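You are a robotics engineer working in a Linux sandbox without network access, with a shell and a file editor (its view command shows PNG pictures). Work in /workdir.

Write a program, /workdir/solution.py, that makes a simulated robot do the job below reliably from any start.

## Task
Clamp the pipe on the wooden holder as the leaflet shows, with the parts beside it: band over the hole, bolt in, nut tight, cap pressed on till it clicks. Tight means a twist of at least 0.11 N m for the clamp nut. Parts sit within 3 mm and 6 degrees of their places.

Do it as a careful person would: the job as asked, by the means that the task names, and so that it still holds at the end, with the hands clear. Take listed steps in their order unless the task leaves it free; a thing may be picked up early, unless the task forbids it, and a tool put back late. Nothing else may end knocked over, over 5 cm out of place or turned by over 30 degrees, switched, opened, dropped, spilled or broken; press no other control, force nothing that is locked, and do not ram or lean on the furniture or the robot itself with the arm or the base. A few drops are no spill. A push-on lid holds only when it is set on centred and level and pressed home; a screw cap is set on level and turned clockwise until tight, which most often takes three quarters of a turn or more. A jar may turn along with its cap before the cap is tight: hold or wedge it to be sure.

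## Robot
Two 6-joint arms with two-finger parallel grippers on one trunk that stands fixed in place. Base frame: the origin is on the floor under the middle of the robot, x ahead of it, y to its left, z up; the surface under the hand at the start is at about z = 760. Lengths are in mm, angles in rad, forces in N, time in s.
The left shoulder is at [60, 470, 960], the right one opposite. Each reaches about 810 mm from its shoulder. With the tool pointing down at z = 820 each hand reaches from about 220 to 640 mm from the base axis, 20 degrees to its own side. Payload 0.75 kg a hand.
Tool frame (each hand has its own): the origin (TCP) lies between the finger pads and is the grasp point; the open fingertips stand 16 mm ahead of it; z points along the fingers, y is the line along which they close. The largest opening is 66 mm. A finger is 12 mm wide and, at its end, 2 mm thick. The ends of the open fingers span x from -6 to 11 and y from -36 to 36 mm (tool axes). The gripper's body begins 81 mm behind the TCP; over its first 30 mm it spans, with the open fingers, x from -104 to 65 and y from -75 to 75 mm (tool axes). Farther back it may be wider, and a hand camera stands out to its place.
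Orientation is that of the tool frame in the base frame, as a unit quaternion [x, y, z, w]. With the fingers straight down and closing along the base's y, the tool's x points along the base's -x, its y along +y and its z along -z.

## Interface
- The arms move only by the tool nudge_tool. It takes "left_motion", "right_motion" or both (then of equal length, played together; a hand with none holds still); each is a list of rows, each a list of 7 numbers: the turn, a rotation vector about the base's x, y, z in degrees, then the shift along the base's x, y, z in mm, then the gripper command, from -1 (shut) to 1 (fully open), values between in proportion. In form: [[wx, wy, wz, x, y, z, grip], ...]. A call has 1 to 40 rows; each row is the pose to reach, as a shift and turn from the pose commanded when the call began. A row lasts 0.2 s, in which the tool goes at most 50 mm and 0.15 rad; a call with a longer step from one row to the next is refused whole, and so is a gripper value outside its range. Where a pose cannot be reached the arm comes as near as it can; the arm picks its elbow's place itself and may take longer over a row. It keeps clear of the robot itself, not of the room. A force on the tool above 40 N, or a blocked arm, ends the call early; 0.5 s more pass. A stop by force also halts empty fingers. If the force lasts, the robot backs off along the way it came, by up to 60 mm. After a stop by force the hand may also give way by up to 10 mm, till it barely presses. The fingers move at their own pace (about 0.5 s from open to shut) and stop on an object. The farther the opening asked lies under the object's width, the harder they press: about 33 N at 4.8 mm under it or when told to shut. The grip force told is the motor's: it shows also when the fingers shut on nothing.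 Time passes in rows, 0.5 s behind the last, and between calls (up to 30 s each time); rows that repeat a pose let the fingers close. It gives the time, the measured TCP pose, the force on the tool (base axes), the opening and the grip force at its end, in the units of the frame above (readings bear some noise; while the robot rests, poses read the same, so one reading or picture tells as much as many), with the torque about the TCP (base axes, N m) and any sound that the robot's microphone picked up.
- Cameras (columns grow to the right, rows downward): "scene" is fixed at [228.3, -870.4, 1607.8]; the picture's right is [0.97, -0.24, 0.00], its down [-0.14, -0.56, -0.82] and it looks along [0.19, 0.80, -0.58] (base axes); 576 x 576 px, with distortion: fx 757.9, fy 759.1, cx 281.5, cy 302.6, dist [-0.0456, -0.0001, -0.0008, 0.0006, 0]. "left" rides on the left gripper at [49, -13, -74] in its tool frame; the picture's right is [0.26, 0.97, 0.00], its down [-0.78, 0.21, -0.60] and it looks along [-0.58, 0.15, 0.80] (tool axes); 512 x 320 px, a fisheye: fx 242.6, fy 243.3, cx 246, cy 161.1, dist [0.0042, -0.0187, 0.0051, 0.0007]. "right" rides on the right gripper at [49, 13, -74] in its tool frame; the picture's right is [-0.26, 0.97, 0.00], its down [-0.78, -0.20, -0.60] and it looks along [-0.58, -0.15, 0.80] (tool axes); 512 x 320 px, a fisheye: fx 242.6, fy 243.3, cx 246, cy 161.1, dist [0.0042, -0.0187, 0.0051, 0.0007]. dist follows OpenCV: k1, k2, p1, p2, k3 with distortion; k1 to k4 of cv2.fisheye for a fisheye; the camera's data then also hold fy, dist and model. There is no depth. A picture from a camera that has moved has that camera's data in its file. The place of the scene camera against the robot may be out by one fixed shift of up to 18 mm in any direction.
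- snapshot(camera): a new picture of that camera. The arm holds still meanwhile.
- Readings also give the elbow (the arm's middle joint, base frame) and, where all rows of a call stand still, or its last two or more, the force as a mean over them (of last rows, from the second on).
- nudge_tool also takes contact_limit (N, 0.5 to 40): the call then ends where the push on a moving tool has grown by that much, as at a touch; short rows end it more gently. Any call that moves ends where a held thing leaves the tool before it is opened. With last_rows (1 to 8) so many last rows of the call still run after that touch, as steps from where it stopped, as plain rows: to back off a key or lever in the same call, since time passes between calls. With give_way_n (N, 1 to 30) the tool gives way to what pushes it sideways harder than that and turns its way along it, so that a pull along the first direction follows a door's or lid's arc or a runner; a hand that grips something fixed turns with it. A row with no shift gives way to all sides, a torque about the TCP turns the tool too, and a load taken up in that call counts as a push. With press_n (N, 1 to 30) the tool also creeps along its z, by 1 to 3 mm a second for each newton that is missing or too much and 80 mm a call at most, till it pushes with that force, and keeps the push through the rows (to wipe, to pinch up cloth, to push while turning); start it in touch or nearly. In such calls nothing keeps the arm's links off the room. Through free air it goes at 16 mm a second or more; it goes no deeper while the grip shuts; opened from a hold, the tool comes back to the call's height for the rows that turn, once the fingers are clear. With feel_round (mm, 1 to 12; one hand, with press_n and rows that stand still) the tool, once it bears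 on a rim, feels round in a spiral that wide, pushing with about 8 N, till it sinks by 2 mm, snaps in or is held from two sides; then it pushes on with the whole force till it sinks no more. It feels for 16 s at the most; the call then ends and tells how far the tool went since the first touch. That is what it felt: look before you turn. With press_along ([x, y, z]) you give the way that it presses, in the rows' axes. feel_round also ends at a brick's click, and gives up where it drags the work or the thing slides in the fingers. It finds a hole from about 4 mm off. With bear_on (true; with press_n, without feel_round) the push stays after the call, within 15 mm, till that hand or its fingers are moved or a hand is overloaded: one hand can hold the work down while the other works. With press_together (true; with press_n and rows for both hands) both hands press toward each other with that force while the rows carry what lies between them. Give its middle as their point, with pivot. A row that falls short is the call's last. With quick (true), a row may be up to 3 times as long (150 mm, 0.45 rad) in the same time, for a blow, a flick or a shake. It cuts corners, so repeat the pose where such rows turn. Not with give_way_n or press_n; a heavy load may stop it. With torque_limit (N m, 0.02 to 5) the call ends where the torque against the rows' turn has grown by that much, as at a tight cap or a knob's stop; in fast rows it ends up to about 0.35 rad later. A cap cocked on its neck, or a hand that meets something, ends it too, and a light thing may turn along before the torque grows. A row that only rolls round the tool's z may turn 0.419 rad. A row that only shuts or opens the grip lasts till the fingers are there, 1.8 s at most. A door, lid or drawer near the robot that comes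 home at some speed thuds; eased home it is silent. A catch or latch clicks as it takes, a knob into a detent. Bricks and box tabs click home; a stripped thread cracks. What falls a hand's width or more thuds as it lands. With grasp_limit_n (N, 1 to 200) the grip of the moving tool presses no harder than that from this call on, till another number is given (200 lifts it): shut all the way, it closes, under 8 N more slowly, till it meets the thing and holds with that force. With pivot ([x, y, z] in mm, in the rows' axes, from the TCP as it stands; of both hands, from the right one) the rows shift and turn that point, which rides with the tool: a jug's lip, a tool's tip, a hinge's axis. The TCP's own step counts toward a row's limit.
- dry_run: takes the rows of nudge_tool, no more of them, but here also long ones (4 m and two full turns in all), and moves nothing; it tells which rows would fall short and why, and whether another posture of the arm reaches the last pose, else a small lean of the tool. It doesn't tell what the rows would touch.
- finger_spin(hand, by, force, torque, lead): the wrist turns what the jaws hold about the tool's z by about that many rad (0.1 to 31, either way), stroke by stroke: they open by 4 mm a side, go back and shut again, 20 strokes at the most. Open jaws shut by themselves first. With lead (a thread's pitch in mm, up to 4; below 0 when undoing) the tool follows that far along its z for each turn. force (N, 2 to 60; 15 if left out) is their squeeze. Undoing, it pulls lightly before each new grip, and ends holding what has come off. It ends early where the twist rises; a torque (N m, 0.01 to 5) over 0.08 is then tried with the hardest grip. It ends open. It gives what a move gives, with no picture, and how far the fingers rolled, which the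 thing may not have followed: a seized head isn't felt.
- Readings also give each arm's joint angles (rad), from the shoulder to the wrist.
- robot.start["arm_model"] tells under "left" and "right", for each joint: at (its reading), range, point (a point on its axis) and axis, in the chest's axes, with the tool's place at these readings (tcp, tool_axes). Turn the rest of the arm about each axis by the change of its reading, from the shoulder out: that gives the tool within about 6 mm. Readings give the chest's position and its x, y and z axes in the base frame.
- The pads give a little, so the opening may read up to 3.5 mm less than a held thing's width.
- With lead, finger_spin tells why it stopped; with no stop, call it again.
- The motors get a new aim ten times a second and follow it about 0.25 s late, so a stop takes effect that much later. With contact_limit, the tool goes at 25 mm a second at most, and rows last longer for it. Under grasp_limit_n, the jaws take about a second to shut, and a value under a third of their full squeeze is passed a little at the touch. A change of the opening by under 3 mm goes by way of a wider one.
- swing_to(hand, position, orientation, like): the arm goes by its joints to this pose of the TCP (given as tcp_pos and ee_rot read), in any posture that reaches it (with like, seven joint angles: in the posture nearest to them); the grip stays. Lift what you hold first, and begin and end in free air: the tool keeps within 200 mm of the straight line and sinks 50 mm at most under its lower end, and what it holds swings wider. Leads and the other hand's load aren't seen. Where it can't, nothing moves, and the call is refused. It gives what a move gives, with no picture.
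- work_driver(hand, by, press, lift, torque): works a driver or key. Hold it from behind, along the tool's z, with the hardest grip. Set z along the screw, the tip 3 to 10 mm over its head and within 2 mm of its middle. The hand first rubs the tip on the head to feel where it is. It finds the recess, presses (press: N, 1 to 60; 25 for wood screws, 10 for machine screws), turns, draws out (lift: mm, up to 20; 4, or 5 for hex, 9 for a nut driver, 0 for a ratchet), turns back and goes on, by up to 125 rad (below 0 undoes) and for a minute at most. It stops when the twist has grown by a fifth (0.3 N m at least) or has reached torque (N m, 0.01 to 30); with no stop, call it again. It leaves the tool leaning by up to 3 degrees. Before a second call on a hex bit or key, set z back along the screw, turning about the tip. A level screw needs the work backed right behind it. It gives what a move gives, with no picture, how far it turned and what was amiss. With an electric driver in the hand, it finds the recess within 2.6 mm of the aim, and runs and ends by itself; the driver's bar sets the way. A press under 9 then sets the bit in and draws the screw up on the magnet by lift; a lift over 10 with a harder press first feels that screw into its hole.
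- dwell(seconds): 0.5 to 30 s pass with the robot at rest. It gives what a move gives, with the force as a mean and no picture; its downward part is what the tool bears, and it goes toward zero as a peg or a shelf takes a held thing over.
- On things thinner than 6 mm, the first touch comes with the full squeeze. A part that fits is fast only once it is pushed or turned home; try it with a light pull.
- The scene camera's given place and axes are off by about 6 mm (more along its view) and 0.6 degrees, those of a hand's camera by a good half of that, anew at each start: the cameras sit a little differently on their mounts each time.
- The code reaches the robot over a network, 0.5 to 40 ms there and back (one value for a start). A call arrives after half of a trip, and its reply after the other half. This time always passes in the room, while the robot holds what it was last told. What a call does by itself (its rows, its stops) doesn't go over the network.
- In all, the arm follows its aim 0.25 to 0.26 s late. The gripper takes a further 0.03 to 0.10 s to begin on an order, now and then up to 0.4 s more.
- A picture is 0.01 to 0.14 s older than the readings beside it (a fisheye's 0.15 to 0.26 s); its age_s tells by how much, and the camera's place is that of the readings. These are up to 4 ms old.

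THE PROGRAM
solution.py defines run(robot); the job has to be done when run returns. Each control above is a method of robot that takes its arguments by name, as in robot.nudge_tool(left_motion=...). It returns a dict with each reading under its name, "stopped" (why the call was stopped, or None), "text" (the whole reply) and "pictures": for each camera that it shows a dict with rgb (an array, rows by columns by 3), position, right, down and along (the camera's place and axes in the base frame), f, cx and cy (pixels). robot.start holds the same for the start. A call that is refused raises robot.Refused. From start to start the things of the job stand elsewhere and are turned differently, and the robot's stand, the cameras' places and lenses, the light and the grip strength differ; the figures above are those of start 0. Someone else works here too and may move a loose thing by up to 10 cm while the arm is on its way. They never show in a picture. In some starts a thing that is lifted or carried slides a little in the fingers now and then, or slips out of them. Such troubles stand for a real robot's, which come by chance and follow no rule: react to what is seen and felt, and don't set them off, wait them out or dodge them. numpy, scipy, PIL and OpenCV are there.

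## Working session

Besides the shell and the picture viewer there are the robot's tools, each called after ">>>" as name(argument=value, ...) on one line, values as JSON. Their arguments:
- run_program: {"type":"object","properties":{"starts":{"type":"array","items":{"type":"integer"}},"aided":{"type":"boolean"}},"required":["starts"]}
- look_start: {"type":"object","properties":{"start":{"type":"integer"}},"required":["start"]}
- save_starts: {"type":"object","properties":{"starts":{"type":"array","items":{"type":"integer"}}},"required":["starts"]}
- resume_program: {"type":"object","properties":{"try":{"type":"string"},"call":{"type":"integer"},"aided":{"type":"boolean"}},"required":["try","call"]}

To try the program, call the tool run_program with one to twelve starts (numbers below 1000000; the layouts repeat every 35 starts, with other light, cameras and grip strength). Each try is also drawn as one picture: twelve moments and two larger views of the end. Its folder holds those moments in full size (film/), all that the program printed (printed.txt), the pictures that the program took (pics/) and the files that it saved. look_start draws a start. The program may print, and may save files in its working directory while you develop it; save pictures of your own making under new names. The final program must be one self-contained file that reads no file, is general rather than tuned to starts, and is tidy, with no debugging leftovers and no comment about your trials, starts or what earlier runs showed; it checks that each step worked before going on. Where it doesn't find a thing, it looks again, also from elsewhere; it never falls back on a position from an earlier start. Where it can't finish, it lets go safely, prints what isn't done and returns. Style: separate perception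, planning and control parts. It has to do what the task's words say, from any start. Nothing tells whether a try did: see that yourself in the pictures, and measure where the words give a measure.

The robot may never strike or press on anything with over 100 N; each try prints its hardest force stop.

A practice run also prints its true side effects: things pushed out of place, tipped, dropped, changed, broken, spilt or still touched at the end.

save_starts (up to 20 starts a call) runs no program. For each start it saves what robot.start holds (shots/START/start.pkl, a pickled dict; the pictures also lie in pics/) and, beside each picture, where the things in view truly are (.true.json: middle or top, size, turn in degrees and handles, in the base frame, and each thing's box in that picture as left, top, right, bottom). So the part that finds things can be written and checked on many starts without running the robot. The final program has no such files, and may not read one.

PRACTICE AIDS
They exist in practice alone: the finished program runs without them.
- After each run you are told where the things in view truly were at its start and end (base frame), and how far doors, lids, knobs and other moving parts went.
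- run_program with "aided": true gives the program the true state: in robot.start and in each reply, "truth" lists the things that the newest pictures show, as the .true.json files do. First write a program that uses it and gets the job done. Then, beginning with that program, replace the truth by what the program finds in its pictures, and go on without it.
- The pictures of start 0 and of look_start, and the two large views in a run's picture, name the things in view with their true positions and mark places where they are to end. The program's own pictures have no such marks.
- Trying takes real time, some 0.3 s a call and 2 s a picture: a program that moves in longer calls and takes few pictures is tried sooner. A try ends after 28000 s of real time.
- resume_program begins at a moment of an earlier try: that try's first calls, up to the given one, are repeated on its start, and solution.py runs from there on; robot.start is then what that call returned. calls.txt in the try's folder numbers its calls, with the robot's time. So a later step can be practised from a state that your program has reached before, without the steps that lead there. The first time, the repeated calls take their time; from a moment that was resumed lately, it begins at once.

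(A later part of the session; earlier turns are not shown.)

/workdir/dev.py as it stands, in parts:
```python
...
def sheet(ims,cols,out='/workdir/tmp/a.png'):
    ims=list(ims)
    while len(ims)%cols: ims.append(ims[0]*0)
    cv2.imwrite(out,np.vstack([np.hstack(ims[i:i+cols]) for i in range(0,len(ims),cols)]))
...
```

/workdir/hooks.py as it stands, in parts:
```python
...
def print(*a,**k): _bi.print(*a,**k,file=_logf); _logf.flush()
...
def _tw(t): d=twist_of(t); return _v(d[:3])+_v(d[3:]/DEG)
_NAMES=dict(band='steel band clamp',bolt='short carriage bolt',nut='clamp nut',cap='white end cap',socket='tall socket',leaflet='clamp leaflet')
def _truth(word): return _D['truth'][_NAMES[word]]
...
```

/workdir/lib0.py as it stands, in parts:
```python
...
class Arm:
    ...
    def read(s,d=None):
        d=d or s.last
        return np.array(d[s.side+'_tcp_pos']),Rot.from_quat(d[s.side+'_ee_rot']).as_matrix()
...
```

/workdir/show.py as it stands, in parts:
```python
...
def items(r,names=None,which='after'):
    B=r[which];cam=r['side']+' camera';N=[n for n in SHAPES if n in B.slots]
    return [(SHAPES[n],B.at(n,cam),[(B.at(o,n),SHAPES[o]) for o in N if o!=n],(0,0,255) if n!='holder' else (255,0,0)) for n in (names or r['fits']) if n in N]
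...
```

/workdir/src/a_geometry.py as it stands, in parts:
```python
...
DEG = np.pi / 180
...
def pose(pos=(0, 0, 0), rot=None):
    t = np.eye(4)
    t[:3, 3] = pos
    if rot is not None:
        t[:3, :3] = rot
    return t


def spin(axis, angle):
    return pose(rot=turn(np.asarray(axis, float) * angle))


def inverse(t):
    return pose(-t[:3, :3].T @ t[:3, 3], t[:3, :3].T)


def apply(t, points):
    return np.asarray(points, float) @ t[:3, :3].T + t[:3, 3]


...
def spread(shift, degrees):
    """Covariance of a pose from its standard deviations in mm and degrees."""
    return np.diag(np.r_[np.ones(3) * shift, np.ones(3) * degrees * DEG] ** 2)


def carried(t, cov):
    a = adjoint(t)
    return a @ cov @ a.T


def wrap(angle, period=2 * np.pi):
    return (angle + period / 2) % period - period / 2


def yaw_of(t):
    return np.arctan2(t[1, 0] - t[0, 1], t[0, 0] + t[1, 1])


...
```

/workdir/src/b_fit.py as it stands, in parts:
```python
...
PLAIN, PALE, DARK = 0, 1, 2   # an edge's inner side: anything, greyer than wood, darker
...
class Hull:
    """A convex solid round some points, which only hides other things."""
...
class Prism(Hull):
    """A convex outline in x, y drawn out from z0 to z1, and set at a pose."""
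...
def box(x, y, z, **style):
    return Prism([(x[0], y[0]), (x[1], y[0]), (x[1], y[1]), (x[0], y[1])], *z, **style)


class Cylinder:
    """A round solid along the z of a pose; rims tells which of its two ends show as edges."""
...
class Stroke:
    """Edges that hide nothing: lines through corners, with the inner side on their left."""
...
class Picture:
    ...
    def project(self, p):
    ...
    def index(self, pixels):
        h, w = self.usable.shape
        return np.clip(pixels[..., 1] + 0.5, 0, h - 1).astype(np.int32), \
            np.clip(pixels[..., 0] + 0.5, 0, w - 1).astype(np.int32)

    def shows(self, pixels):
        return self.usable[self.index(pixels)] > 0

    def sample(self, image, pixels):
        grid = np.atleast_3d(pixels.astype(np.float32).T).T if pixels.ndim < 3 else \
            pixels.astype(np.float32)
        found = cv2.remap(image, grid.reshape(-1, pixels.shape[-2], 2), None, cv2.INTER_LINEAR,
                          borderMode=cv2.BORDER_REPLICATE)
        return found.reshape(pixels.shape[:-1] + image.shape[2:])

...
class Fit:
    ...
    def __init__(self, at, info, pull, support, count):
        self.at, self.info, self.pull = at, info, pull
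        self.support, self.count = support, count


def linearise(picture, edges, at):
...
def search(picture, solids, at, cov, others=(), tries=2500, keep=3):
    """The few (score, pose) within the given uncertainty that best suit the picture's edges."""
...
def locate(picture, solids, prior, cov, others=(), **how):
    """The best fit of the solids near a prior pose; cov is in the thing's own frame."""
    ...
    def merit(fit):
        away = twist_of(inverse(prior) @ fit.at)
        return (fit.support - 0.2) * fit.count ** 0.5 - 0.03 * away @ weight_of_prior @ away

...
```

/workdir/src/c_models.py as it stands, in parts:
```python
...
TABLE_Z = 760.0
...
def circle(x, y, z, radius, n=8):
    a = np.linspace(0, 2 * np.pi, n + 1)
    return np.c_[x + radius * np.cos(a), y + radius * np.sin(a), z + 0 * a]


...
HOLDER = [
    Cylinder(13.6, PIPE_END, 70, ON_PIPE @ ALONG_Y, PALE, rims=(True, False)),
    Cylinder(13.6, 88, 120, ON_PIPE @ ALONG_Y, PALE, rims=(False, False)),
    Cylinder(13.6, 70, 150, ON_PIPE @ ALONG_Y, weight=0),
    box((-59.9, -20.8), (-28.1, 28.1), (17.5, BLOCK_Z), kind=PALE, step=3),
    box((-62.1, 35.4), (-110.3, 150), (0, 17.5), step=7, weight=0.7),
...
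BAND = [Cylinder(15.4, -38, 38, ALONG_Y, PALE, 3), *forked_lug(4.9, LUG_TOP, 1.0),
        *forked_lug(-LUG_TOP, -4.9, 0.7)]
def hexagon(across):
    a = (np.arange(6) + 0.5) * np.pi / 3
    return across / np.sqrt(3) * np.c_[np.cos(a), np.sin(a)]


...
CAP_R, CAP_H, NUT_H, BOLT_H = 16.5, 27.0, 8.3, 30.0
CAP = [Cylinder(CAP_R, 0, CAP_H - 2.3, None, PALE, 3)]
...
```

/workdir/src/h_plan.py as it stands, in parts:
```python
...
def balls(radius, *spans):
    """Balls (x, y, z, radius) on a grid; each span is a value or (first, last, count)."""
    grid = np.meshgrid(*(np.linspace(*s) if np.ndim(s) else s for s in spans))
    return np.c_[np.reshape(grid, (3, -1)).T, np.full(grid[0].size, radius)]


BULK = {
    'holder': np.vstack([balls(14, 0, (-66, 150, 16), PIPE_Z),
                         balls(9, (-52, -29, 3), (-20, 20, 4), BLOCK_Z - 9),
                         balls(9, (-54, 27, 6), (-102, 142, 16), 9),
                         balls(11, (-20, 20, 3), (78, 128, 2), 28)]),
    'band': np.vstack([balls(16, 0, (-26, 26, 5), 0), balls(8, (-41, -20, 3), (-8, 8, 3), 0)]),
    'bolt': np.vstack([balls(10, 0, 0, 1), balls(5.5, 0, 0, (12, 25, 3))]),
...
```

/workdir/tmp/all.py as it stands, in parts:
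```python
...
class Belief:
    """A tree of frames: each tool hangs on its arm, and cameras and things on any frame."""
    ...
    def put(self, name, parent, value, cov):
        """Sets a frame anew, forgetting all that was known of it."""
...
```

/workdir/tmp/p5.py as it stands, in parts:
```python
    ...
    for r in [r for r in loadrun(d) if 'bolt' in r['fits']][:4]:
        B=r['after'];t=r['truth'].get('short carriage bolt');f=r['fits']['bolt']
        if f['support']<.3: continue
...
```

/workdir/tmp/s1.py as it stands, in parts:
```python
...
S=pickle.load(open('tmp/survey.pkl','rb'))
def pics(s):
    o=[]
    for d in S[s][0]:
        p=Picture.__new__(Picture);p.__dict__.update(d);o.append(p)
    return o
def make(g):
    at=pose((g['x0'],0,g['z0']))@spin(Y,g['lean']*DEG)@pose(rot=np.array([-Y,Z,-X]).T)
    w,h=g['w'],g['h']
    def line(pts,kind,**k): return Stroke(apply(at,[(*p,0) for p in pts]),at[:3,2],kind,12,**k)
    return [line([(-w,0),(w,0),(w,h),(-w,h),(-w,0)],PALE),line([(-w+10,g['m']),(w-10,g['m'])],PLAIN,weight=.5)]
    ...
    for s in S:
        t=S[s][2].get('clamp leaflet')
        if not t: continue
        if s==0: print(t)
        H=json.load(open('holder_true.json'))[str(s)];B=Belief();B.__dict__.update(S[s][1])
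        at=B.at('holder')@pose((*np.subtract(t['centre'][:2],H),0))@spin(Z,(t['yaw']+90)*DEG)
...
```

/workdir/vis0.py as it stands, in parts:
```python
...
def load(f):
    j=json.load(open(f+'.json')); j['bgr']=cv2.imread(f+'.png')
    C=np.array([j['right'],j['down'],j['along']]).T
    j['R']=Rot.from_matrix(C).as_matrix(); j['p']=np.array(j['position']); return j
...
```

View /workdir/tmp/a.png

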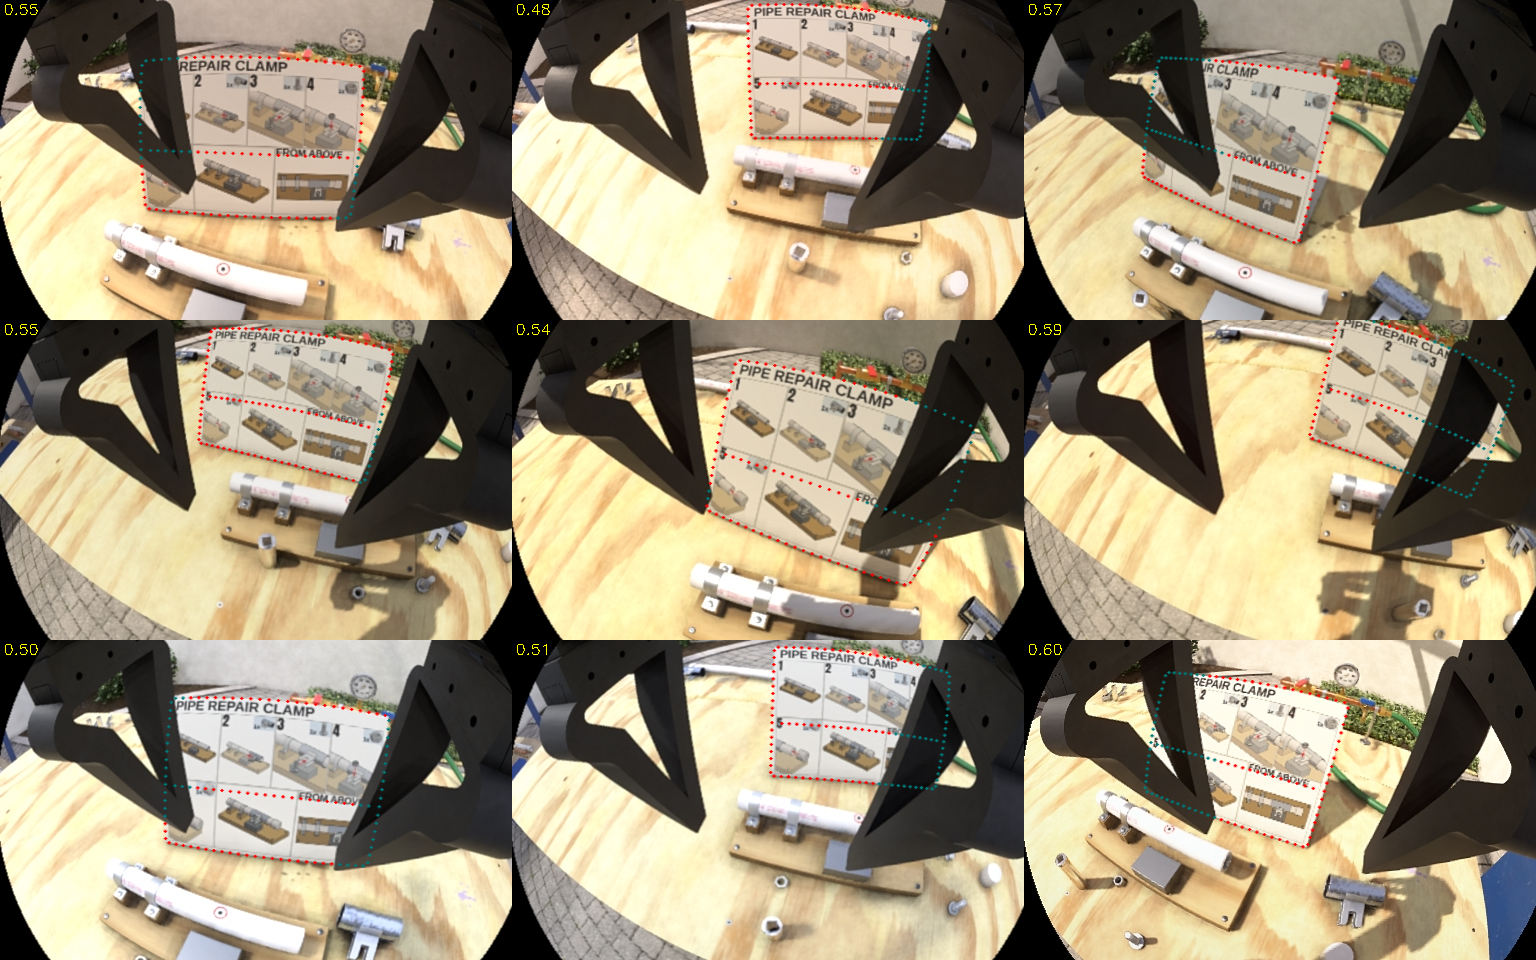

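```bash
cd /workdir; ./py - <<'E'
import re
s=open('src/b_fit.py').read()
s=s.replace('''        self.support, self.count = support, count
''','''        self.support, self.count = support, count
        self.merit = (support - 0.2) * count ** 0.5
''')
s=s.replace("return (fit.support - 0.2) * fit.count ** 0.5 - 0.03 * away @ weight_of_prior @ away","return fit.merit - 0.03 * away @ weight_of_prior @ away")
s+='''

def best_fits(picture, solids, guesses, cov, others=(), keep=2):
    """Fits from the most promising of many guessed poses, best first; others as the camera has them."""
    def around(at):
        return [(inverse(at) @ place, things) for place, things in others]

    found = sorted((search(picture, solids, at, cov, around(at), 1500, 1)[0] for at in guesses),
                   key=lambda f: -f[0])
    fits = [locate(picture, solids, at, cov / 16 + spread(0.5, 0.5), around(at), tries=500, keep=1)
            for _, at in found[:keep]]
    return sorted(fits, key=lambda fit: -fit.merit)
'''
open('src/b_fit.py','w').write(s)
s=open('src/c_models.py').read()
a=s.index('CAP = [');s=s[:a]+'''CAP = [Cylinder(CAP_R, 0, CAP_H - 2.3, None, PALE, 3), Stroke(circle(0, 0, 0, 13.5, 24), Z, DARK, 3)]
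NUT = [Prism(hexagon(14.3), 0, NUT_H, None, PALE, 2), Stroke(circle(0, 0, NUT_H, 4.8, 16), Z, DARK)]
BOLT = [Cylinder(10, 2.5, 5, None, PALE, 2.5, sides=False),
        box((-4.8, 4.8), (-4.8, 4.8), (5, 10), weight=0),
        Cylinder(4.7, 10, BOLT_H, None, PALE, 2, rims=(False, True))]
SOCKET = [Cylinder(9.5, 0, 63, None, PLAIN, 4, 0.6, rims=(True, False)),
          Stroke(circle(0, 0, 64, 9.3, 20), Z, PALE, 2.5)]

PAGE = pose((-72, 0, 2)) @ spin(Y, 30 * DEG) @ pose(rot=np.array([-Y, Z, -X]).T)
LEAFLET = [Stroke(apply(PAGE, [(x, y, 0) for x, y in corners]), PAGE[:3, 2], kind, 12, weight)
           for corners, kind, weight in (
               ([(-151, 0), (151, 0), (151, 212), (-151, 212), (-151, 0)], PALE, 1.0),
               ([(-140, 88), (140, 88)], PLAIN, 0.5))]
LEAFLET.append(Hull([(x, y, z) for x, z in ((-70, 0), (76, 0), (35, 184)) for y in (-150, 150)]))

SHAPES = {'holder': HOLDER, 'leaflet': LEAFLET, 'band': BAND, 'bolt': BOLT, 'nut': NUT, 'cap': CAP,
          'socket': SOCKET}
LOOSE = ('band', 'cap', 'socket', 'bolt', 'nut')

# The ways in which each part rests on the table, the usual one first, each with the number of
# directions that it takes to try them all.
RESTS = {
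    'band': [(pose((0, 0, 15.3)) @ spin(Y, -11 * DEG), 12)],
    'bolt': [(np.eye(4), 1), (pose((-12, 0, 10.6)) @ spin(Y, 101.4 * DEG), 12)],
    'nut': [(np.eye(4), 1)],
    'cap': [(np.eye(4), 1), (pose((-CAP_H / 2, 0, CAP_R)) @ spin(Y, np.pi / 2), 12),
            (pose(CAP_H * Z) @ spin(Y, np.pi), 1)],
    'socket': [(np.eye(4), 1)],
}


def resting_poses(name, x, y, ways=slice(None)):
    return [pose((x, y, TABLE_Z)) @ spin(Z, 2 * np.pi * k / count) @ rest
            for rest, count in RESTS[name][ways] for k in range(count)]


def sliding(at, shift, degrees):
    """The covariance of a thing that rests on a level surface, in its own axes."""
    return carried(pose(rot=at[:3, :3].T), spread((shift, shift, 0.2), np.array([0.25, 0.25, degrees])))
'''
open('src/c_models.py','w').write(s)
s=open('src/a_geometry.py').read()
s=s.replace("np.ones(3) * degrees * DEG]","np.ones(3) * DEG * degrees]")
open('src/a_geometry.py','w').write(s)
E
cat > src/g_search.py <<'E'

# ======================================================================================
# Perception: searching the table
# ======================================================================================

PALE_TOPS = {'band': (13, 26), 'cap': (16, 26), 'socket': (9.5, 64), 'bolt': (10, 5),
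             'nut': (7.7, 8)}   # the radius and height of what stands out from the wood


class Survey:
    """Pictures of the table, laid onto one grid in which pale things stand out from the wood."""

    CELL = 2.0

    def __init__(self, belief, pictures=()):
        self.belief, self.pictures = belief, list(pictures)
        self.corner = belief.at('holder')[:2, 3] - (260, 460)
        self.cells = self.corner + self.CELL * np.moveaxis(np.indices((260, 370)), 0, -1)

    @staticmethod
    def shown(picture, points):
        """Which of these points the picture shows near and steep enough, and at which pixels."""
        local = apply(inverse(picture.at), points)
        pixels, far = picture.project(local), np.linalg.norm(local, axis=-1)
        steep = picture.at[2, 3] - points[..., 2] > 0.5 * far
        return picture.shows(pixels) & (far < 430) & steep, pixels

    def layer(self, picture, height):
        """The picture's greyness on the grid at a height, and where it is shown."""
        points = np.dstack([self.cells, np.full(self.cells.shape[:2], TABLE_Z + height)])
        shown, pixels = self.shown(picture, points)
        return picture.sample(picture.grey, pixels), shown

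    def standing_out(self, name):
        """How much each cell looks like the part's middle, over all pictures."""
        radius, height = np.divide(PALE_TOPS[name], (self.CELL, 1))
        size = 2 * int(0.8 * radius) + 1
        disc = cv2.getStructuringElement(cv2.MORPH_ELLIPSE, (size, size))
        ring = np.round(circle(0, 0, 0, 1.25 * radius + 2)[:8, :2]).astype(int)
        total, views = 0.0, 0.7
        for picture in self.pictures:
            grey, shown = self.layer(picture, height)
            shown = cv2.erode(np.uint8(shown), disc)
            soft = cv2.blur(grey, (3, 3))
            around = np.sort([np.roll(soft, step, (0, 1)) for step in ring], 0)
            gain = cv2.filter2D(grey, -1, disc / disc.sum()) - around[3 if name == 'band' else 5]
            gain = cv2.dilate(np.maximum(gain, 0), np.ones((3, 3), np.uint8))
            total, views = total + shown * gain / (gain + 0.06), views + shown
        return cv2.GaussianBlur(total / views, (0, 0), 1.0)

    def candidates(self, name, shunned, count):
        """The likeliest places of a part, away from other things and from shunned places."""
        belief, score = self.belief, self.standing_out(name)
        taken = [np.c_[apply(belief.at(other), bulk[:, :3])[:, :2], bulk[:, 3] + 2]
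                 for other, bulk in BULK.items() if other != name and other in belief.slots]
        places = []
        for x, y, radius in np.vstack(taken + [(*p, 8) for p in shunned]):
            self._blank(score, (x, y), radius)
        while len(places) < count and score.max() > max(0.15, 0.55 * places[0][0] if places else 0):
            cell = np.unravel_index(score.argmax(), score.shape)
            places.append((score[cell], self.cells[cell]))
            self._blank(score, self.cells[cell], 2.2 * PALE_TOPS[name][0])
        return places

    def _blank(self, score, place, radius):
        row, col = np.round((place - self.corner) / self.CELL)
        cv2.circle(score, (int(col), int(row)), int(radius / self.CELL), 0, -1)

    def find(self, name, shunned=(), ways=slice(None), count=3):
        """(worth, pose) of the place and pose that suit the pictures best."""
        belief, best = self.belief, (0.0, None)
        things = [(belief.at(other), SHAPES[other]) for other in SHAPES
                  if other != name and other in belief.slots]
        for score, place in self.candidates(name, shunned, count):
            top = np.r_[place, TABLE_Z + PALE_TOPS[name][1]]
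            rim = np.vstack([top, circle(*top, 35 if name == 'band' else 16)])
            pictures = sorted((p for p in self.pictures if self.shown(p, top)[0]),
                              key=lambda p: np.linalg.norm(p.at[:3, 3] - top)
                              / self.shown(p, rim)[0].mean() ** 2)[:3]
            if not pictures:
                continue
            first, fits = pictures[0], []
            back = inverse(first.at)
            for way in range(len(RESTS[name]))[ways]:
                guesses = resting_poses(name, *place, slice(way, way + 1))
                cov = sliding(guesses[0], 14 if name == 'band' else 3.5, 13)
                fits += best_fits(first, SHAPES[name], back @ guesses, cov,
                                  [(back @ at, solids) for at, solids in things])[:len(guesses)]
            for fit in fits:
                at = first.at @ fit.at
                others = [(inverse(at) @ there, solids) for there, solids in things]
                seen = [fit] + [locate(p, SHAPES[name], inverse(p.at) @ at, sliding(at, 2.5, 5), others,
                                       tries=500, keep=1) for p in pictures[1:]]
                support = (sum(f.support * f.count for f in seen) + 0.2 * 30) \
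                    / (sum(f.count for f in seen) + 30)
                if DEBUG: print('     ',name,place,'%.2f'%score,['%.2f'%f.support for f in seen],'%.2f'%support)
                best = max(best, (support + 0.4 * score, at), key=lambda b: b[0])
        return best

    def bare(self, points):
        """How far places are from anything that is not seen to be bare wood."""
        wood, views = 0.0, 0.01
        for picture in self.pictures:
            grey, shown = self.layer(picture, 0)
            if shown.any():
                wood = wood + shown * (grey < np.percentile(grey[shown], 30) + 0.1)
                views = views + shown
        clear = cv2.medianBlur(np.uint8(wood / views > 0.45), 7)
        room = cv2.distanceTransform(np.pad(clear, 1), cv2.DIST_L2, 3)[1:-1, 1:-1] * self.CELL
        cells = np.clip(np.round((points - self.corner) / self.CELL), 0, np.subtract(room.shape, 1))
        return room[tuple(cells.astype(int).T)]
DEBUG=0
E
cat > tmp/s2.py <<'E'
from dev import *
import dev
sys=__import__('sys')
exec(open('tmp/s1.py').read().split('def make')[0])
N=dict(band='steel band clamp',bolt='short carriage bolt',nut='clamp nut',cap='white end cap',socket='tall socket',leaflet='clamp leaflet')
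dev.DEBUG=len(sys.argv)>2
for s in eval(sys.argv[1]):
    B=Belief();B.__dict__.update(S[s][1]);T=S[s][2];H=json.load(open('holder_true.json'))[str(s)]
    def err(n,at):
        if at is None or N[n] not in T: return 'none'
        t=T[N[n]];c=apply(at,(-16,0,0) if n=='band' else (0,0,0));d=apply(inverse(B.at('holder')),c)[:2]-np.subtract(t['centre'][:2],H)
        return '%.0f'%np.linalg.norm(d)+(' y%.0f'%wrap((yaw_of(at)-yaw_of(B.at('holder')))/DEG-t['yaw']-90,360) if n in('band','leaflet') else '')+(' TILT' if at[2,2]<.9 else '')
    P=pics(s);t0=time.time();h=B.at('holder');o=''
    for p in P[:2]:
        g=[inverse(p.at)@h@pose((x,y,0))@spin(Z,a*DEG) for x in (130,180) for y in range(-80,161,60) for a in (-16,0,16)]
        f=best_fits(p,LEAFLET,g,spread((16,20,1.5),(.5,.5,5)))[0]
        o+='leaf %.2f n%d %s; '%(f.support,f.count,err('leaflet',p.at@f.at))
        if f.support>.42: B.put('leaflet',None,p.at@f.at,spread(3,1));break
    o+='%.0fs '%(time.time()-t0)
    V=Survey(B,P)
    for n in LOOSE:
        w,at=V.find(n,ways=slice(0,1));o+='| %s %.2f %s '%(n,w,err(n,at))
        if at is not None: B.put(n,None,at,spread(3,1))
    print(s,o,'%.0fs'%(time.time()-t0))
E
./py - <<'E'
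s=open('src/h_plan.py').read()
s=s.replace("""    'band': np.vstack([balls(16""","""    'leaflet': np.vstack([balls(22, x, (-134, 134, 10), z) for x, z in (
        (-52, 8), (-37, 33), (-23, 58), (-8, 83), (6, 108), (21, 134), (38, 168), (-10, 8), (25, 8),
        (58, 8), (50, 60), (45, 115))]),
    'band': np.vstack([balls(16""")
open('src/h_plan.py','w').write(s)
E
./py tmp/s2.py 'range(12)'
```

```text
0 leaf 0.51 n76 1 y0; 2s | band 0.73 6 y-1 | cap 0.66 2 | socket 0.38 508 | bolt 0.50 365 | nut 0.42 359  7s
1 leaf 0.55 n72 3 y0; 1s | band 0.72 2 y0 | cap 0.68 5 | socket 0.64 1 | bolt 0.74 1 | nut 0.62 2  8s
2 leaf 0.47 n80 1 y-0; 2s | band 0.68 2 y0 | cap 0.55 2 | socket 0.59 1 | bolt 0.61 2 | nut 0.44 359  8s
3 leaf 0.47 n65 1 y-0; 1s | band 0.72 0 y-0 | cap 0.38 285 | socket 0.34 544 | bolt 0.70 2 | nut 0.54 2  7s
4 leaf 0.49 n58 5 y-2; 2s | band 0.53 9 y-2 | cap 0.34 223 | socket 0.35 99 | bolt 0.47 1 | nut 0.64 0  7s
5 leaf 0.43 n91 6 y-0; 1s | band 0.68 1 y-0 | cap 0.59 2 | socket 0.57 1 | bolt 0.66 1 | nut 0.48 104  7s
6 leaf 0.45 n77 9 y-0; 1s | band 0.64 2 y-0 | cap 0.54 1 | socket 0.68 2 | bolt 0.56 2 | nut 0.65 1  6s
7 leaf 0.53 n85 5 y-1; 1s | band 0.76 4 y-0 | cap 0.65 2 | socket 0.35 592 | bolt 0.45 200 | nut 0.65 1  6s
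8 leaf 0.40 n77 4 y1; leaf 0.45 n72 1 y0; 3s | band 0.65 7 y0 | cap 0.60 9 | socket 0.40 489 | bolt 0.61 1 | nut 0.61 3  7s
9 leaf 0.52 n79 1 y-1; 1s | band 0.67 3 y1 | cap 0.61 1 | socket 0.60 1 | bolt 0.48 332 | nut 0.48 255  4s
10 leaf 0.57 n82 1 y-1; 1s | band 0.76 3 y-0 | cap 0.65 3 | socket 0.37 478 | bolt 0.51 340 | nut 0.60 2  5s
11 leaf 0.53 n54 2 y-1; 1s | band 0.63 2 y-1 | cap 0.66 4 | socket 0.64 2 | bolt 0.51 1 | nut 0.53 2  7s
```

```bash
cd /workdir; cat > tmp/s3.py <<'E'
from dev import *
import dev
sys=__import__('sys')
exec(open('tmp/s1.py').read().split('def make')[0])
N=dict(band='steel band clamp',bolt='short carriage bolt',nut='clamp nut',cap='white end cap',socket='tall socket',leaflet='clamp leaflet')
ims=[]
for s,n in((0,'socket'),(0,'bolt'),(0,'nut'),(2,'nut'),(3,'cap'),(4,'cap'),(4,'socket'),(5,'nut'),(7,'bolt'),(9,'bolt'),(9,'nut'),(10,'bolt')):
    B=Belief();B.__dict__.update(S[s][1]);T=S[s][2];H=json.load(open('holder_true.json'))[str(s)]
    P=pics(s);V=Survey(B,P);t=T[N[n]];c=apply(B.at('holder'),(*np.subtract(t['centre'][:2],H),PALE_TOPS[n][1]))
    sc=V.standing_out(n);ij=np.round((c[:2]-V.corner)/2).astype(int)
    print(s,n,[int(V.shown(p,c)[0]) for p in P],'%.2f'%sc[ij[0]-2:ij[0]+3,ij[1]-2:ij[1]+3].max(),[int(np.linalg.norm(p.at[:3,3]-c)) for p in P])
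    im=cv2.cvtColor(np.uint8(sc*400).copy(),cv2.COLOR_GRAY2BGR);cv2.circle(im,(int(ij[1]),int(ij[0])),12,(0,0,255));im=im[::-1,::-1].copy();cv2.putText(im,f'{s} {n}',(4,14),0,.5,(0,255,255));ims.append(im)
sheet(ims,4)
E
./py tmp/s3.py
```

```text
0 socket [0, 1, 0, 0] 0.41 [241, 240, 351, 397]
0 bolt [0, 1, 0, 0] 0.02 [289, 318, 326, 347]
0 nut [0, 1, 0, 1] 0.32 [277, 334, 301, 351]
2 nut [0, 1, 0, 0] 0.26 [304, 352, 304, 314]
3 cap [0, 1, 0, 1] 0.31 [322, 426, 243, 310]
4 cap [1, 0, 0, 0] 0.14 [276, 366, 267, 345]
4 socket [1, 0, 0, 0] 0.25 [346, 299, 483, 540]
5 nut [0, 0, 0, 0] 0.00 [360, 409, 312, 284]
7 bolt [0, 0, 0, 0] 0.00 [316, 367, 299, 310]
9 bolt [0, 1, 0, 1] 0.43 [296, 358, 290, 345]
9 nut [0, 1, 0, 1] 0.44 [293, 305, 370, 424]
10 bolt [0, 1, 0, 0] 0.36 [306, 340, 316, 336]
```

View /workdir/tmp/a.png

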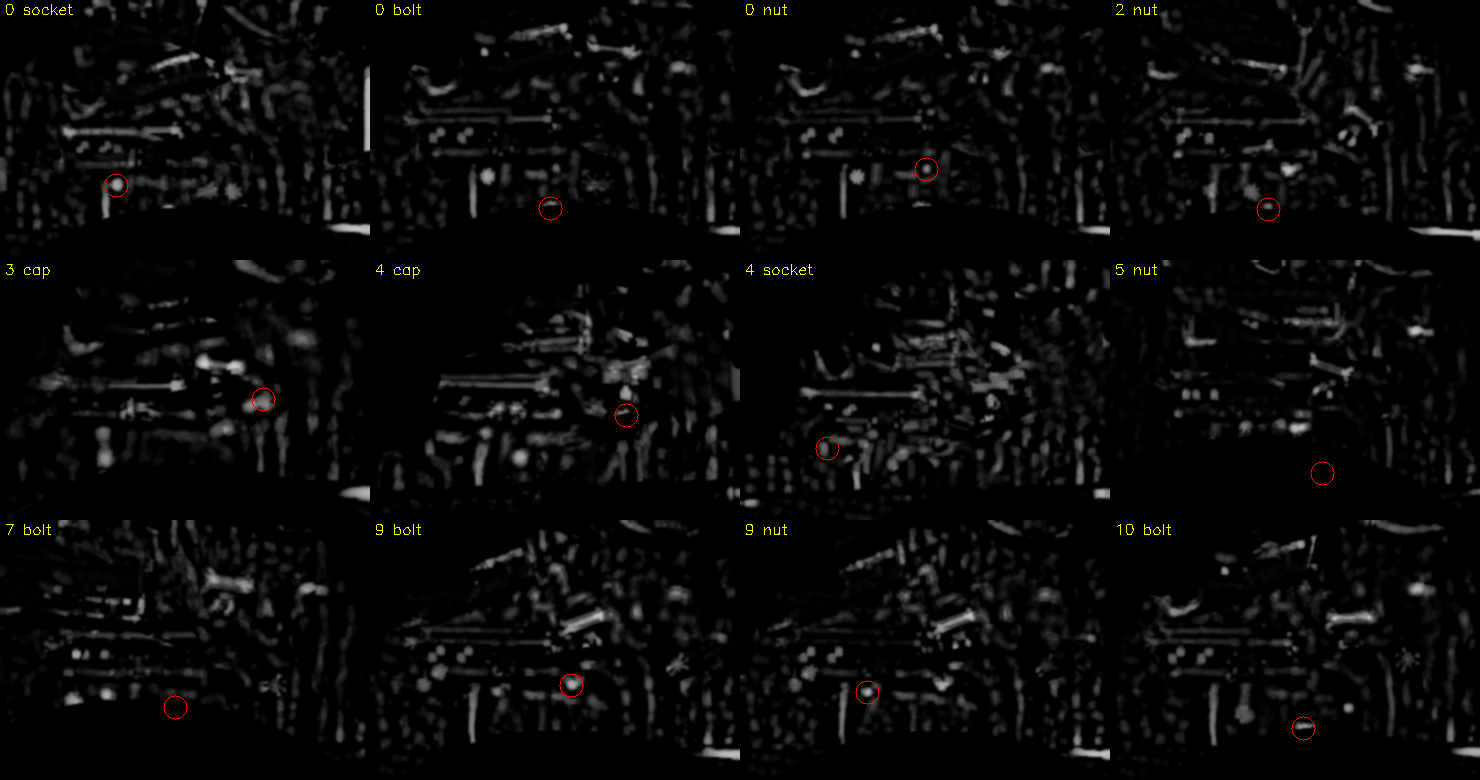

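```bash
cd /workdir; tail -n 14 runs/017_start32/log.txt | cut -c1-330; echo; grep -n -B4 -A8 "left the tool" runs/016_start34/log.txt | cut -c1-300 | head -30; ./py - <<'E'
import pickle
for k,kw,r in pickle.load(open('runs/017_start32/calls.pkl','rb'))[-9:]:
    print(k,[ (a,len(b)) for a,b in kw.items() if 'motion' in a],r.get('stopped'),r.get('left_finger_gap'),r.get('right_finger_gap'),r.get('time_s'),list(r.keys())[:3])
L=pickle.load(open('runs/017_start33/calls.pkl','rb'))
for i,(k,kw,r) in enumerate(L):
    if 'snap' in r.get('text','').replace('snapshot',''): print(i,r['text'],{a:b for a,b in r.items() if a!='text' and not a.startswith(('left','right'))})
E
grep -A60 "^CAP" runs/017_start33/log.txt | grep -v "holder " | cut -c1-250 | tail -n 32
```

```text
  #12 set_gap r 56.1 f 0.0 F(3.3 1.1 2.2)
  #14 r band ok 0.31 n153 d 5.8 0.5
  #16 r band ok 0.33 n136 d 1.1 0.3
  #19 settle r True n2 q2 1.09 (-0.5 -0.6 0.0)(-0.3 0.1 0.3) F(-7.3 -6.4 0.9)
  #20 set_gap r 44.1 f 0.0 F(-2.8 -1.7 -0.2)
  #21 r band ok 0.37 n99 d 1.7 0.1
  #26 settle r False n4 q2 1.09 (-2.2 -1.3 -0.6)(-0.3 0.5 -0.1) F(2.6 3.2 -3.5)
  #27 line r (-0.3 -0.5 1.5)(-0.1 -0.1 -0.1) F(-4.3 -2.7 1.1)
  #28 set_gap r 31.5 f 32.1 F(-5.7 -3.8 0.5)
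  #30 r band NO 0.12 n116 d 0.0 0.0 slip (0.0 0.0 -0.0)(0.0 -0.0 -0.0)
TROUBLE the band is not in the fingers as it should be
  #31 nudge_tool:  | stopped in row 1 (right hand): the held thing left the tool; the commanded pose is now the measured one
  #31 set_gap l 50.0 f 0.0 F(1.6 -2.8 0.8)
TROUBLE the band is not in the fingers as it should be

32-  #25 set_gap l 31.4 f 33.4 F(0.0 1.9 2.5)
33-  #26 nudge_tool:  | left joints allow a turn about the tool's z of: [1.92, -4.189]
34-  #27 l band ok 0.49 n66 d 1.0 2.1 slip (0.4 -0.6 0.8)(-0.4 0.6 -2.0)
35-BAND left 32
36:  #28 nudge_tool:  | left joints allow a turn about the tool's z of: [1.745, -4.189] stopped in row 7 (left hand): the held thing left the tool; the commanded pose is now the measured one
37-TROUBLE the left arm was stopped on its way
nudge_tool [('right_motion', 1)] None 65.8 44.1 47.9 ['stopped', 'text', 'time_s']
nudge_tool [('right_motion', 1)] None 65.8 44.1 48.6 ['stopped', 'text', 'time_s']
nudge_tool [('right_motion', 1)] None 65.8 44.1 49.3 ['stopped', 'text', 'time_s']
nudge_tool [('right_motion', 3)] None 65.8 31.5 50.7 ['stopped', 'text', 'time_s']
nudge_tool [('right_motion', 6)] None 65.8 0.0 52.4 ['stopped', 'text', 'time_s']
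snapshot [] None None None None ['stopped', 'text', 'taken']
nudge_tool [('left_motion', 2)] stopped in row 1 (right hand): the held thing left the tool; the commanded pose is now the measured one 50.0 0.0 53.3 ['stopped', 'text', 'time_s']
nudge_tool [('left_motion', 3)] None 50.0 0.0 54.5 ['stopped', 'text', 'time_s']
nudge_tool [('left_motion', 23)] None 50.0 0.0 59.7 ['stopped', 'text', 'time_s']
  #248 l cap ok 0.36 n49 d 0.2 0.2 H (0.4 -84.0 50.0)(51.5 -92.4 90.2) sd(0.3 0.3 0.4 0.8 0.6 2.7) slip (-0.7 0.5 -0.5)(-0.7 0.9 -0.1)
  #256 settle r True n8 q2 1.57 (-0.4 0.3 -0.4)(0.8 -0.7 -1.1) F(1.5 1.4 -1.7)
  #257 r cap ok 0.49 n40 d 0.1 0.5 H (-0.1 -81.7 50.2)(51.6 -92.8 89.6) sd(0.3 0.4 0.4 0.8 0.7 2.9) slip (-0.7 0.5 -0.6)(-1.0 0.5 -0.1)
  #258 l cap ok 0.35 n49 d 0.2 0.2 H (-0.1 -81.5 50.2)(51.7 -92.6 89.9) sd(0.3 0.3 0.4 0.7 0.6 2.9) slip (-0.7 0.6 -0.7)(-0.7 0.5 -0.1)
  #259 line r (0.6 -1.9 0.3)(0.3 0.3 -0.0) F(-8.9 -3.8 1.7)
  #260 r cap ok 0.50 n40 d 0.1 0.4 H (0.4 -75.2 50.4)(52.8 -91.2 90.0) sd(0.3 0.4 0.4 0.8 0.6 3.1) slip (-0.7 0.5 -0.7)(-1.0 0.2 -0.1)
  #261 l cap ok 0.40 n49 d 0.5 0.3 H (0.6 -74.8 50.2)(52.7 -90.9 90.2) sd(0.3 0.3 0.4 0.7 0.6 3.1) slip (-0.8 0.5 -0.8)(-0.9 0.5 -0.1)
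TRUTH cap [466.0, -127.0, 810.0] yaw -179.0 tilt 90;
  #262 line r (0.4 -2.9 0.1)(0.3 0.6 0.0) F(-9.5 -4.1 1.7)
  #263 r cap ok 0.44 n38 d 0.1 0.5 H (0.3 -68.1 50.3)(53.3 -91.0 90.1) sd(0.3 0.3 0.4 0.8 0.6 3.2) slip (-0.7 0.6 -0.9)(-0.8 -0.0 -0.1)
  #264 l cap ok 0.34 n49 d 0.5 0.2 H (0.5 -67.7 50.2)(53.3 -90.8 90.1) sd(0.3 0.3 0.3 0.7 0.6 3.2) slip (-0.8 0.5 -1.1)(-0.8 0.1 -0.1)
TRUTH cap [466.0, -120.0, 810.0] yaw -179.0 tilt 90;
  #265 line r (0.6 -5.3 -0.0)(0.2 0.3 0.0) F(-8.5 -6.3 0.9)
  #266 r cap ok 0.40 n38 d 0.1 0.2 H (0.5 -62.6 50.1)(52.8 -90.9 90.2) sd(0.3 0.3 0.4 0.8 0.6 3.4) slip (-0.7 0.6 -1.0)(-0.9 -0.1 -0.1)
  #267 l cap ok 0.34 n49 d 0.4 0.3 H (0.7 -62.3 50.1)(52.6 -90.7 90.2) sd(0.3 0.3 0.3 0.7 0.6 3.4) slip (-0.8 0.5 -1.2)(-1.0 0.2 -0.1)
TRUTH cap [466.0, -115.0, 810.0] yaw -179.0 tilt 90;
  #268 line r (1.0 -12.7 -0.4)(-0.1 0.8 -0.3) F(-16.2 -14.7 6.9)
  #269 r cap ok 0.35 n37 d 0.2 0.4 H (0.8 -62.0 49.7)(53.0 -90.4 90.0) sd(0.3 0.4 0.4 0.8 0.7 3.5) slip (-0.7 0.5 -1.1)(-1.0 -0.2 -0.1)
  #270 l cap ok 0.35 n49 d 0.4 0.4 H (1.1 -61.8 49.7)(52.6 -90.3 89.9) sd(0.3 0.3 0.3 0.7 0.6 3.5) slip (-0.8 0.3 -1.2)(-1.3 0.2 -0.1)
TRUTH cap [466.0, -114.0, 810.0] yaw -180.0 tilt 90;
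  #271 line r (0.8 -19.4 -0.5)(-0.5 1.1 0.0) F(-21.8 -21.4 11.0)
  #272 r cap ok 0.36 n39 d 0.2 0.4 H (0.6 -60.8 49.6)(53.2 -89.9 90.1) sd(0.3 0.4 0.4 0.8 0.7 3.6) slip (-0.7 0.3 -1.1)(-1.4 -0.3 -0.1)
  #273 l cap ok 0.36 n48 d 0.5 0.6 H (0.9 -60.6 49.7)(52.6 -89.9 89.8) sd(0.3 0.3 0.3 0.7 0.6 3.6) slip (-0.8 0.1 -1.2)(-1.8 0.1 -0.1)
TRUTH cap [466.0, -114.0, 810.0] yaw -180.0 tilt 90;
  #274 nudge_tool:  | stopped in row 3 (right hand): the force on the tool passed its limit at 40 N (the readings are from after the stop); the commanded pose is now the measured one
  #275 r cap ok 0.36 n43 d 0.3 0.7 H (0.7 -60.7 49.2)(52.4 -88.9 90.0) sd(0.3 0.3 0.4 0.8 0.7 3.8) slip (-1.1 0.0 -1.1)(-1.9 0.8 -0.1)
  #276 l cap ok 0.44 n48 d 0.3 0.3 H (0.9 -60.4 49.2)(52.1 -88.8 89.9) sd(0.3 0.3 0.3 0.7 0.6 3.8) slip (-1.2 -0.1 -1.3)(-2.1 1.1 -0.1)
TRUTH cap [466.0, -114.0, 810.0] yaw -180.0 tilt 90;
  #278 set_gap r 50.1 f 0.1 F(5.5 1.5 -1.3)
  #280 r cap ok 0.46 n59 d 2.0 1.3 H (0.5 -61.0 49.4)(52.8 -89.5 90.1) sd(0.4 0.4 0.7 0.9 0.8 4.4)
  #281 l cap ok 0.46 n55 d 0.5 0.6 H (0.9 -60.8 49.6)(52.3 -89.2 90.1) sd(0.3 0.3 0.4 0.7 0.7 4.4)
TRUTH cap [466.0, -114.0, 810.0] yaw 180.0 tilt 90;
```

```bash
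cd /workdir; grep -l "snap" runs/017*/log.txt; grep -n "heard" runs/017*/log.txt | cut -c1-250; grep -A60 "^CAP" runs/017_start6/log.txt | grep -v "holder " | grep -v " r cap" | cut -c1-250 | tail -n 24; ./py - <<'E'
import pickle
for s in (6,33):
  L=pickle.load(open(f'runs/017_start{s}/calls.pkl','rb'))
  for i,(k,kw,r) in enumerate(L):
    if 'heard' in r.get('text',''): print(s,i,[l for l in r['text'].split('\n') if 'heard' in l],[a for a in r if not a.startswith(('left','right'))])
print(L[100][2] if L[100][0]!='snapshot' else L[101][2])
E
```

```text
runs/017_start6/log.txt
runs/017_start6/log.txt:224:  #209 nudge_tool:  | heard: snap stopped in row 4 (right hand): the force on the tool passed its limit at 40 N (the readings are from after the stop); the commanded pose is now the measured one
  #183 l cap ok 0.43 n44 d 0.6 1.1 H (0.2 -83.7 50.0)(60.0 -79.3 81.1) sd(0.4 0.4 0.4 1.0 1.1 2.7) slip (0.2 0.9 -0.3)(-1.6 1.9 0.1)
  #191 settle r True n8 q2 1.62 (0.4 -0.5 0.6)(-0.8 -0.2 -0.5) F(1.6 0.0 0.2)
  #193 l cap ok 0.45 n44 d 0.7 1.1 H (0.8 -82.3 49.7)(59.7 -79.2 80.7) sd(0.4 0.4 0.4 1.0 1.0 2.9) slip (-0.1 0.8 -0.5)(-1.6 2.8 0.1)
  #194 line r (0.7 -5.6 -1.4)(0.0 0.2 -0.7) F(-7.0 -7.4 6.1)
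  #196 l cap ok 0.48 n45 d 0.4 0.1 H (1.1 -78.7 48.7)(61.4 -80.5 79.3) sd(0.4 0.3 0.4 0.9 0.9 3.1) slip (-0.1 0.8 -0.5)(-1.6 2.5 0.1)
TRUTH cap [467.0, -131.0, 809.0] yaw -169.0 tilt 92;
  #197 line r (0.5 -8.3 -2.4)(-0.2 0.4 -0.2) F(-12.2 -11.4 7.1)
  #199 l cap ok 0.46 n44 d 0.4 0.6 H (0.9 -74.1 47.8)(61.9 -80.8 79.0) sd(0.4 0.3 0.4 0.9 0.9 3.2) slip (0.0 0.6 -0.3)(-2.2 1.6 0.1)
TRUTH cap [467.0, -126.0, 808.0] yaw -151.0 tilt 98;
  #200 line r (0.9 -14.2 -2.2)(-0.1 0.7 -0.1) F(-15.8 -17.2 11.5)
  #202 l cap ok 0.42 n44 d 0.4 0.4 H (1.0 -71.7 47.9)(61.7 -80.3 79.0) sd(0.4 0.3 0.4 0.9 0.9 3.4) slip (0.1 0.4 -0.2)(-2.8 1.1 0.1)
TRUTH cap [467.0, -124.0, 809.0] yaw -151.0 tilt 98;
  #203 line r (0.8 -19.5 -2.1)(-0.6 0.8 0.2) F(-21.4 -23.0 14.0)
  #205 l cap ok 0.40 n44 d 0.6 0.5 H (1.1 -68.4 47.6)(61.5 -79.5 79.6) sd(0.4 0.3 0.4 0.9 0.9 3.5) slip (0.1 0.2 -0.4)(-3.4 0.9 0.1)
TRUTH cap [466.0, -121.0, 809.0] yaw -155.0 tilt 96;
  #206 line r (0.2 -20.5 -2.7)(-0.5 0.9 0.1) F(-20.2 -23.4 13.4)
  #208 l cap ok 0.34 n45 d 1.3 0.9 H (0.7 -62.5 48.1)(61.9 -78.3 80.7) sd(0.4 0.4 0.4 1.1 1.1 3.6) slip (0.9 -0.4 -0.1)(-2.6 1.4 0.1)
TRUTH cap [466.0, -117.0, 810.0] yaw -168.0 tilt 93;
  #209 nudge_tool:  | heard: snap stopped in row 4 (right hand): the force on the tool passed its limit at 40 N (the readings are from after the stop); the commanded pose is now the measured one
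  #211 l cap NO 0.12 n31 d 0.0 0.0 H (-0.9 -55.3 45.5)(62.3 -77.7 80.7) sd(0.5 0.5 0.5 1.5 1.5 3.8) slip (0.9 -0.4 0.0)(-2.5 1.3 0.0)
TRUTH cap [466.0, -114.0, 810.0] yaw -179.0 tilt 90;
  #213 set_gap r 49.6 f 0.0 F(-1.0 0.2 -1.3)
  #216 l cap ok 0.32 n40 d 5.3 3.1 H (-0.8 -59.3 48.7)(60.2 -75.0 82.6) sd(0.8 0.6 0.6 1.5 1.5 4.4)
TRUTH cap [466.0, -114.0, 810.0] yaw -180.0 tilt 90;
6 209 ['heard: snap'] ['stopped', 'text', 'time_s', 'chest position', 'chest axes', 'heard', 'stops so far', 'stopped in row 4 (right hand)']
{'stopped': None, 'text': "time_s: 168.0\nleft_tcp_pos: [285.6, 14.2, 827.2]\nleft_ee_rot: [0.249, 0.909, -0.058, 0.33]\nleft_contact_force: [-1.1, 0.4, 2.3]\nleft_moment: [0.06, 0.01, -0.01]\nleft_finger_gap: 65.9\nleft_finger_force: 0.0\nleft_joint angles: [1.299, 0.522, 0.0, 1.817, -1.054, 0.579, 1.609]\nleft_elbow: [114.3, 274.9, 1190.1]\nright_tcp_pos: [408.1, -87.0, 837.7]\nright_ee_rot: [0.009, 0.999, 0.002, 0.036]\nright_contact_force: [-7.1, -8.5, 1.3]\nright_moment: [-0.07, -0.03, -0.03]\nright_finger_gap: 7.5\nright_finger_force: 32.9\nright_joint angles: [0.853, 0.67, 0.0, 1.316, -0.058, 1.107, 0.895]\nright_elbow: [211.7, -293.0, 1157.4]\nright joints allow a turn about the tool's z of: [2.094, -3.84]\nchest position: [-0.0, -0.2, 959.9]\nchest axes: [[1.0, 0.0, 0.0], [0.0, 1.0, 0.0], [0.0, 0.0, 1.0]]", 'time_s': 168.0, 'left_tcp_pos': [285.6, 14.2, 827.2], 'left_ee_rot': [0.249, 0.909, -0.058, 0.33], 'left_contact_force': [-1.1, 0.4, 2.3], 'left_moment': [0.06, 0.01, -0.01], 'left_finger_gap': 65.9, 'left_finger_force': 0.0, 'left_joint angles': [1.299, 0.522, 0.0, 1.817, -1.054, 0.579, 1.609], 'left_elbow': [114.3, 274.9, 1190.1], 'right_tcp_pos': [408.1, -87.0, 837.7], 'right_ee_rot': [0.009, 0.999, 0.002, 0.036], 'right_contact_force': [-7.1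, -8.5, 1.3], 'right_moment': [-0.07, -0.03, -0.03], 'right_finger_gap': 7.5, 'right_finger_force': 32.9, 'right_joint angles': [0.853, 0.67, 0.0, 1.316, -0.058, 1.107, 0.895], 'right_elbow': [211.7, -293.0, 1157.4], "right joints allow a turn about the tool's z of": [2.094, -3.84], 'chest position': [-0.0, -0.2, 959.9], 'chest axes': [[1.0, 0.0, 0.0], [0.0, 1.0, 0.0], [0.0, 0.0, 1.0]]}
```

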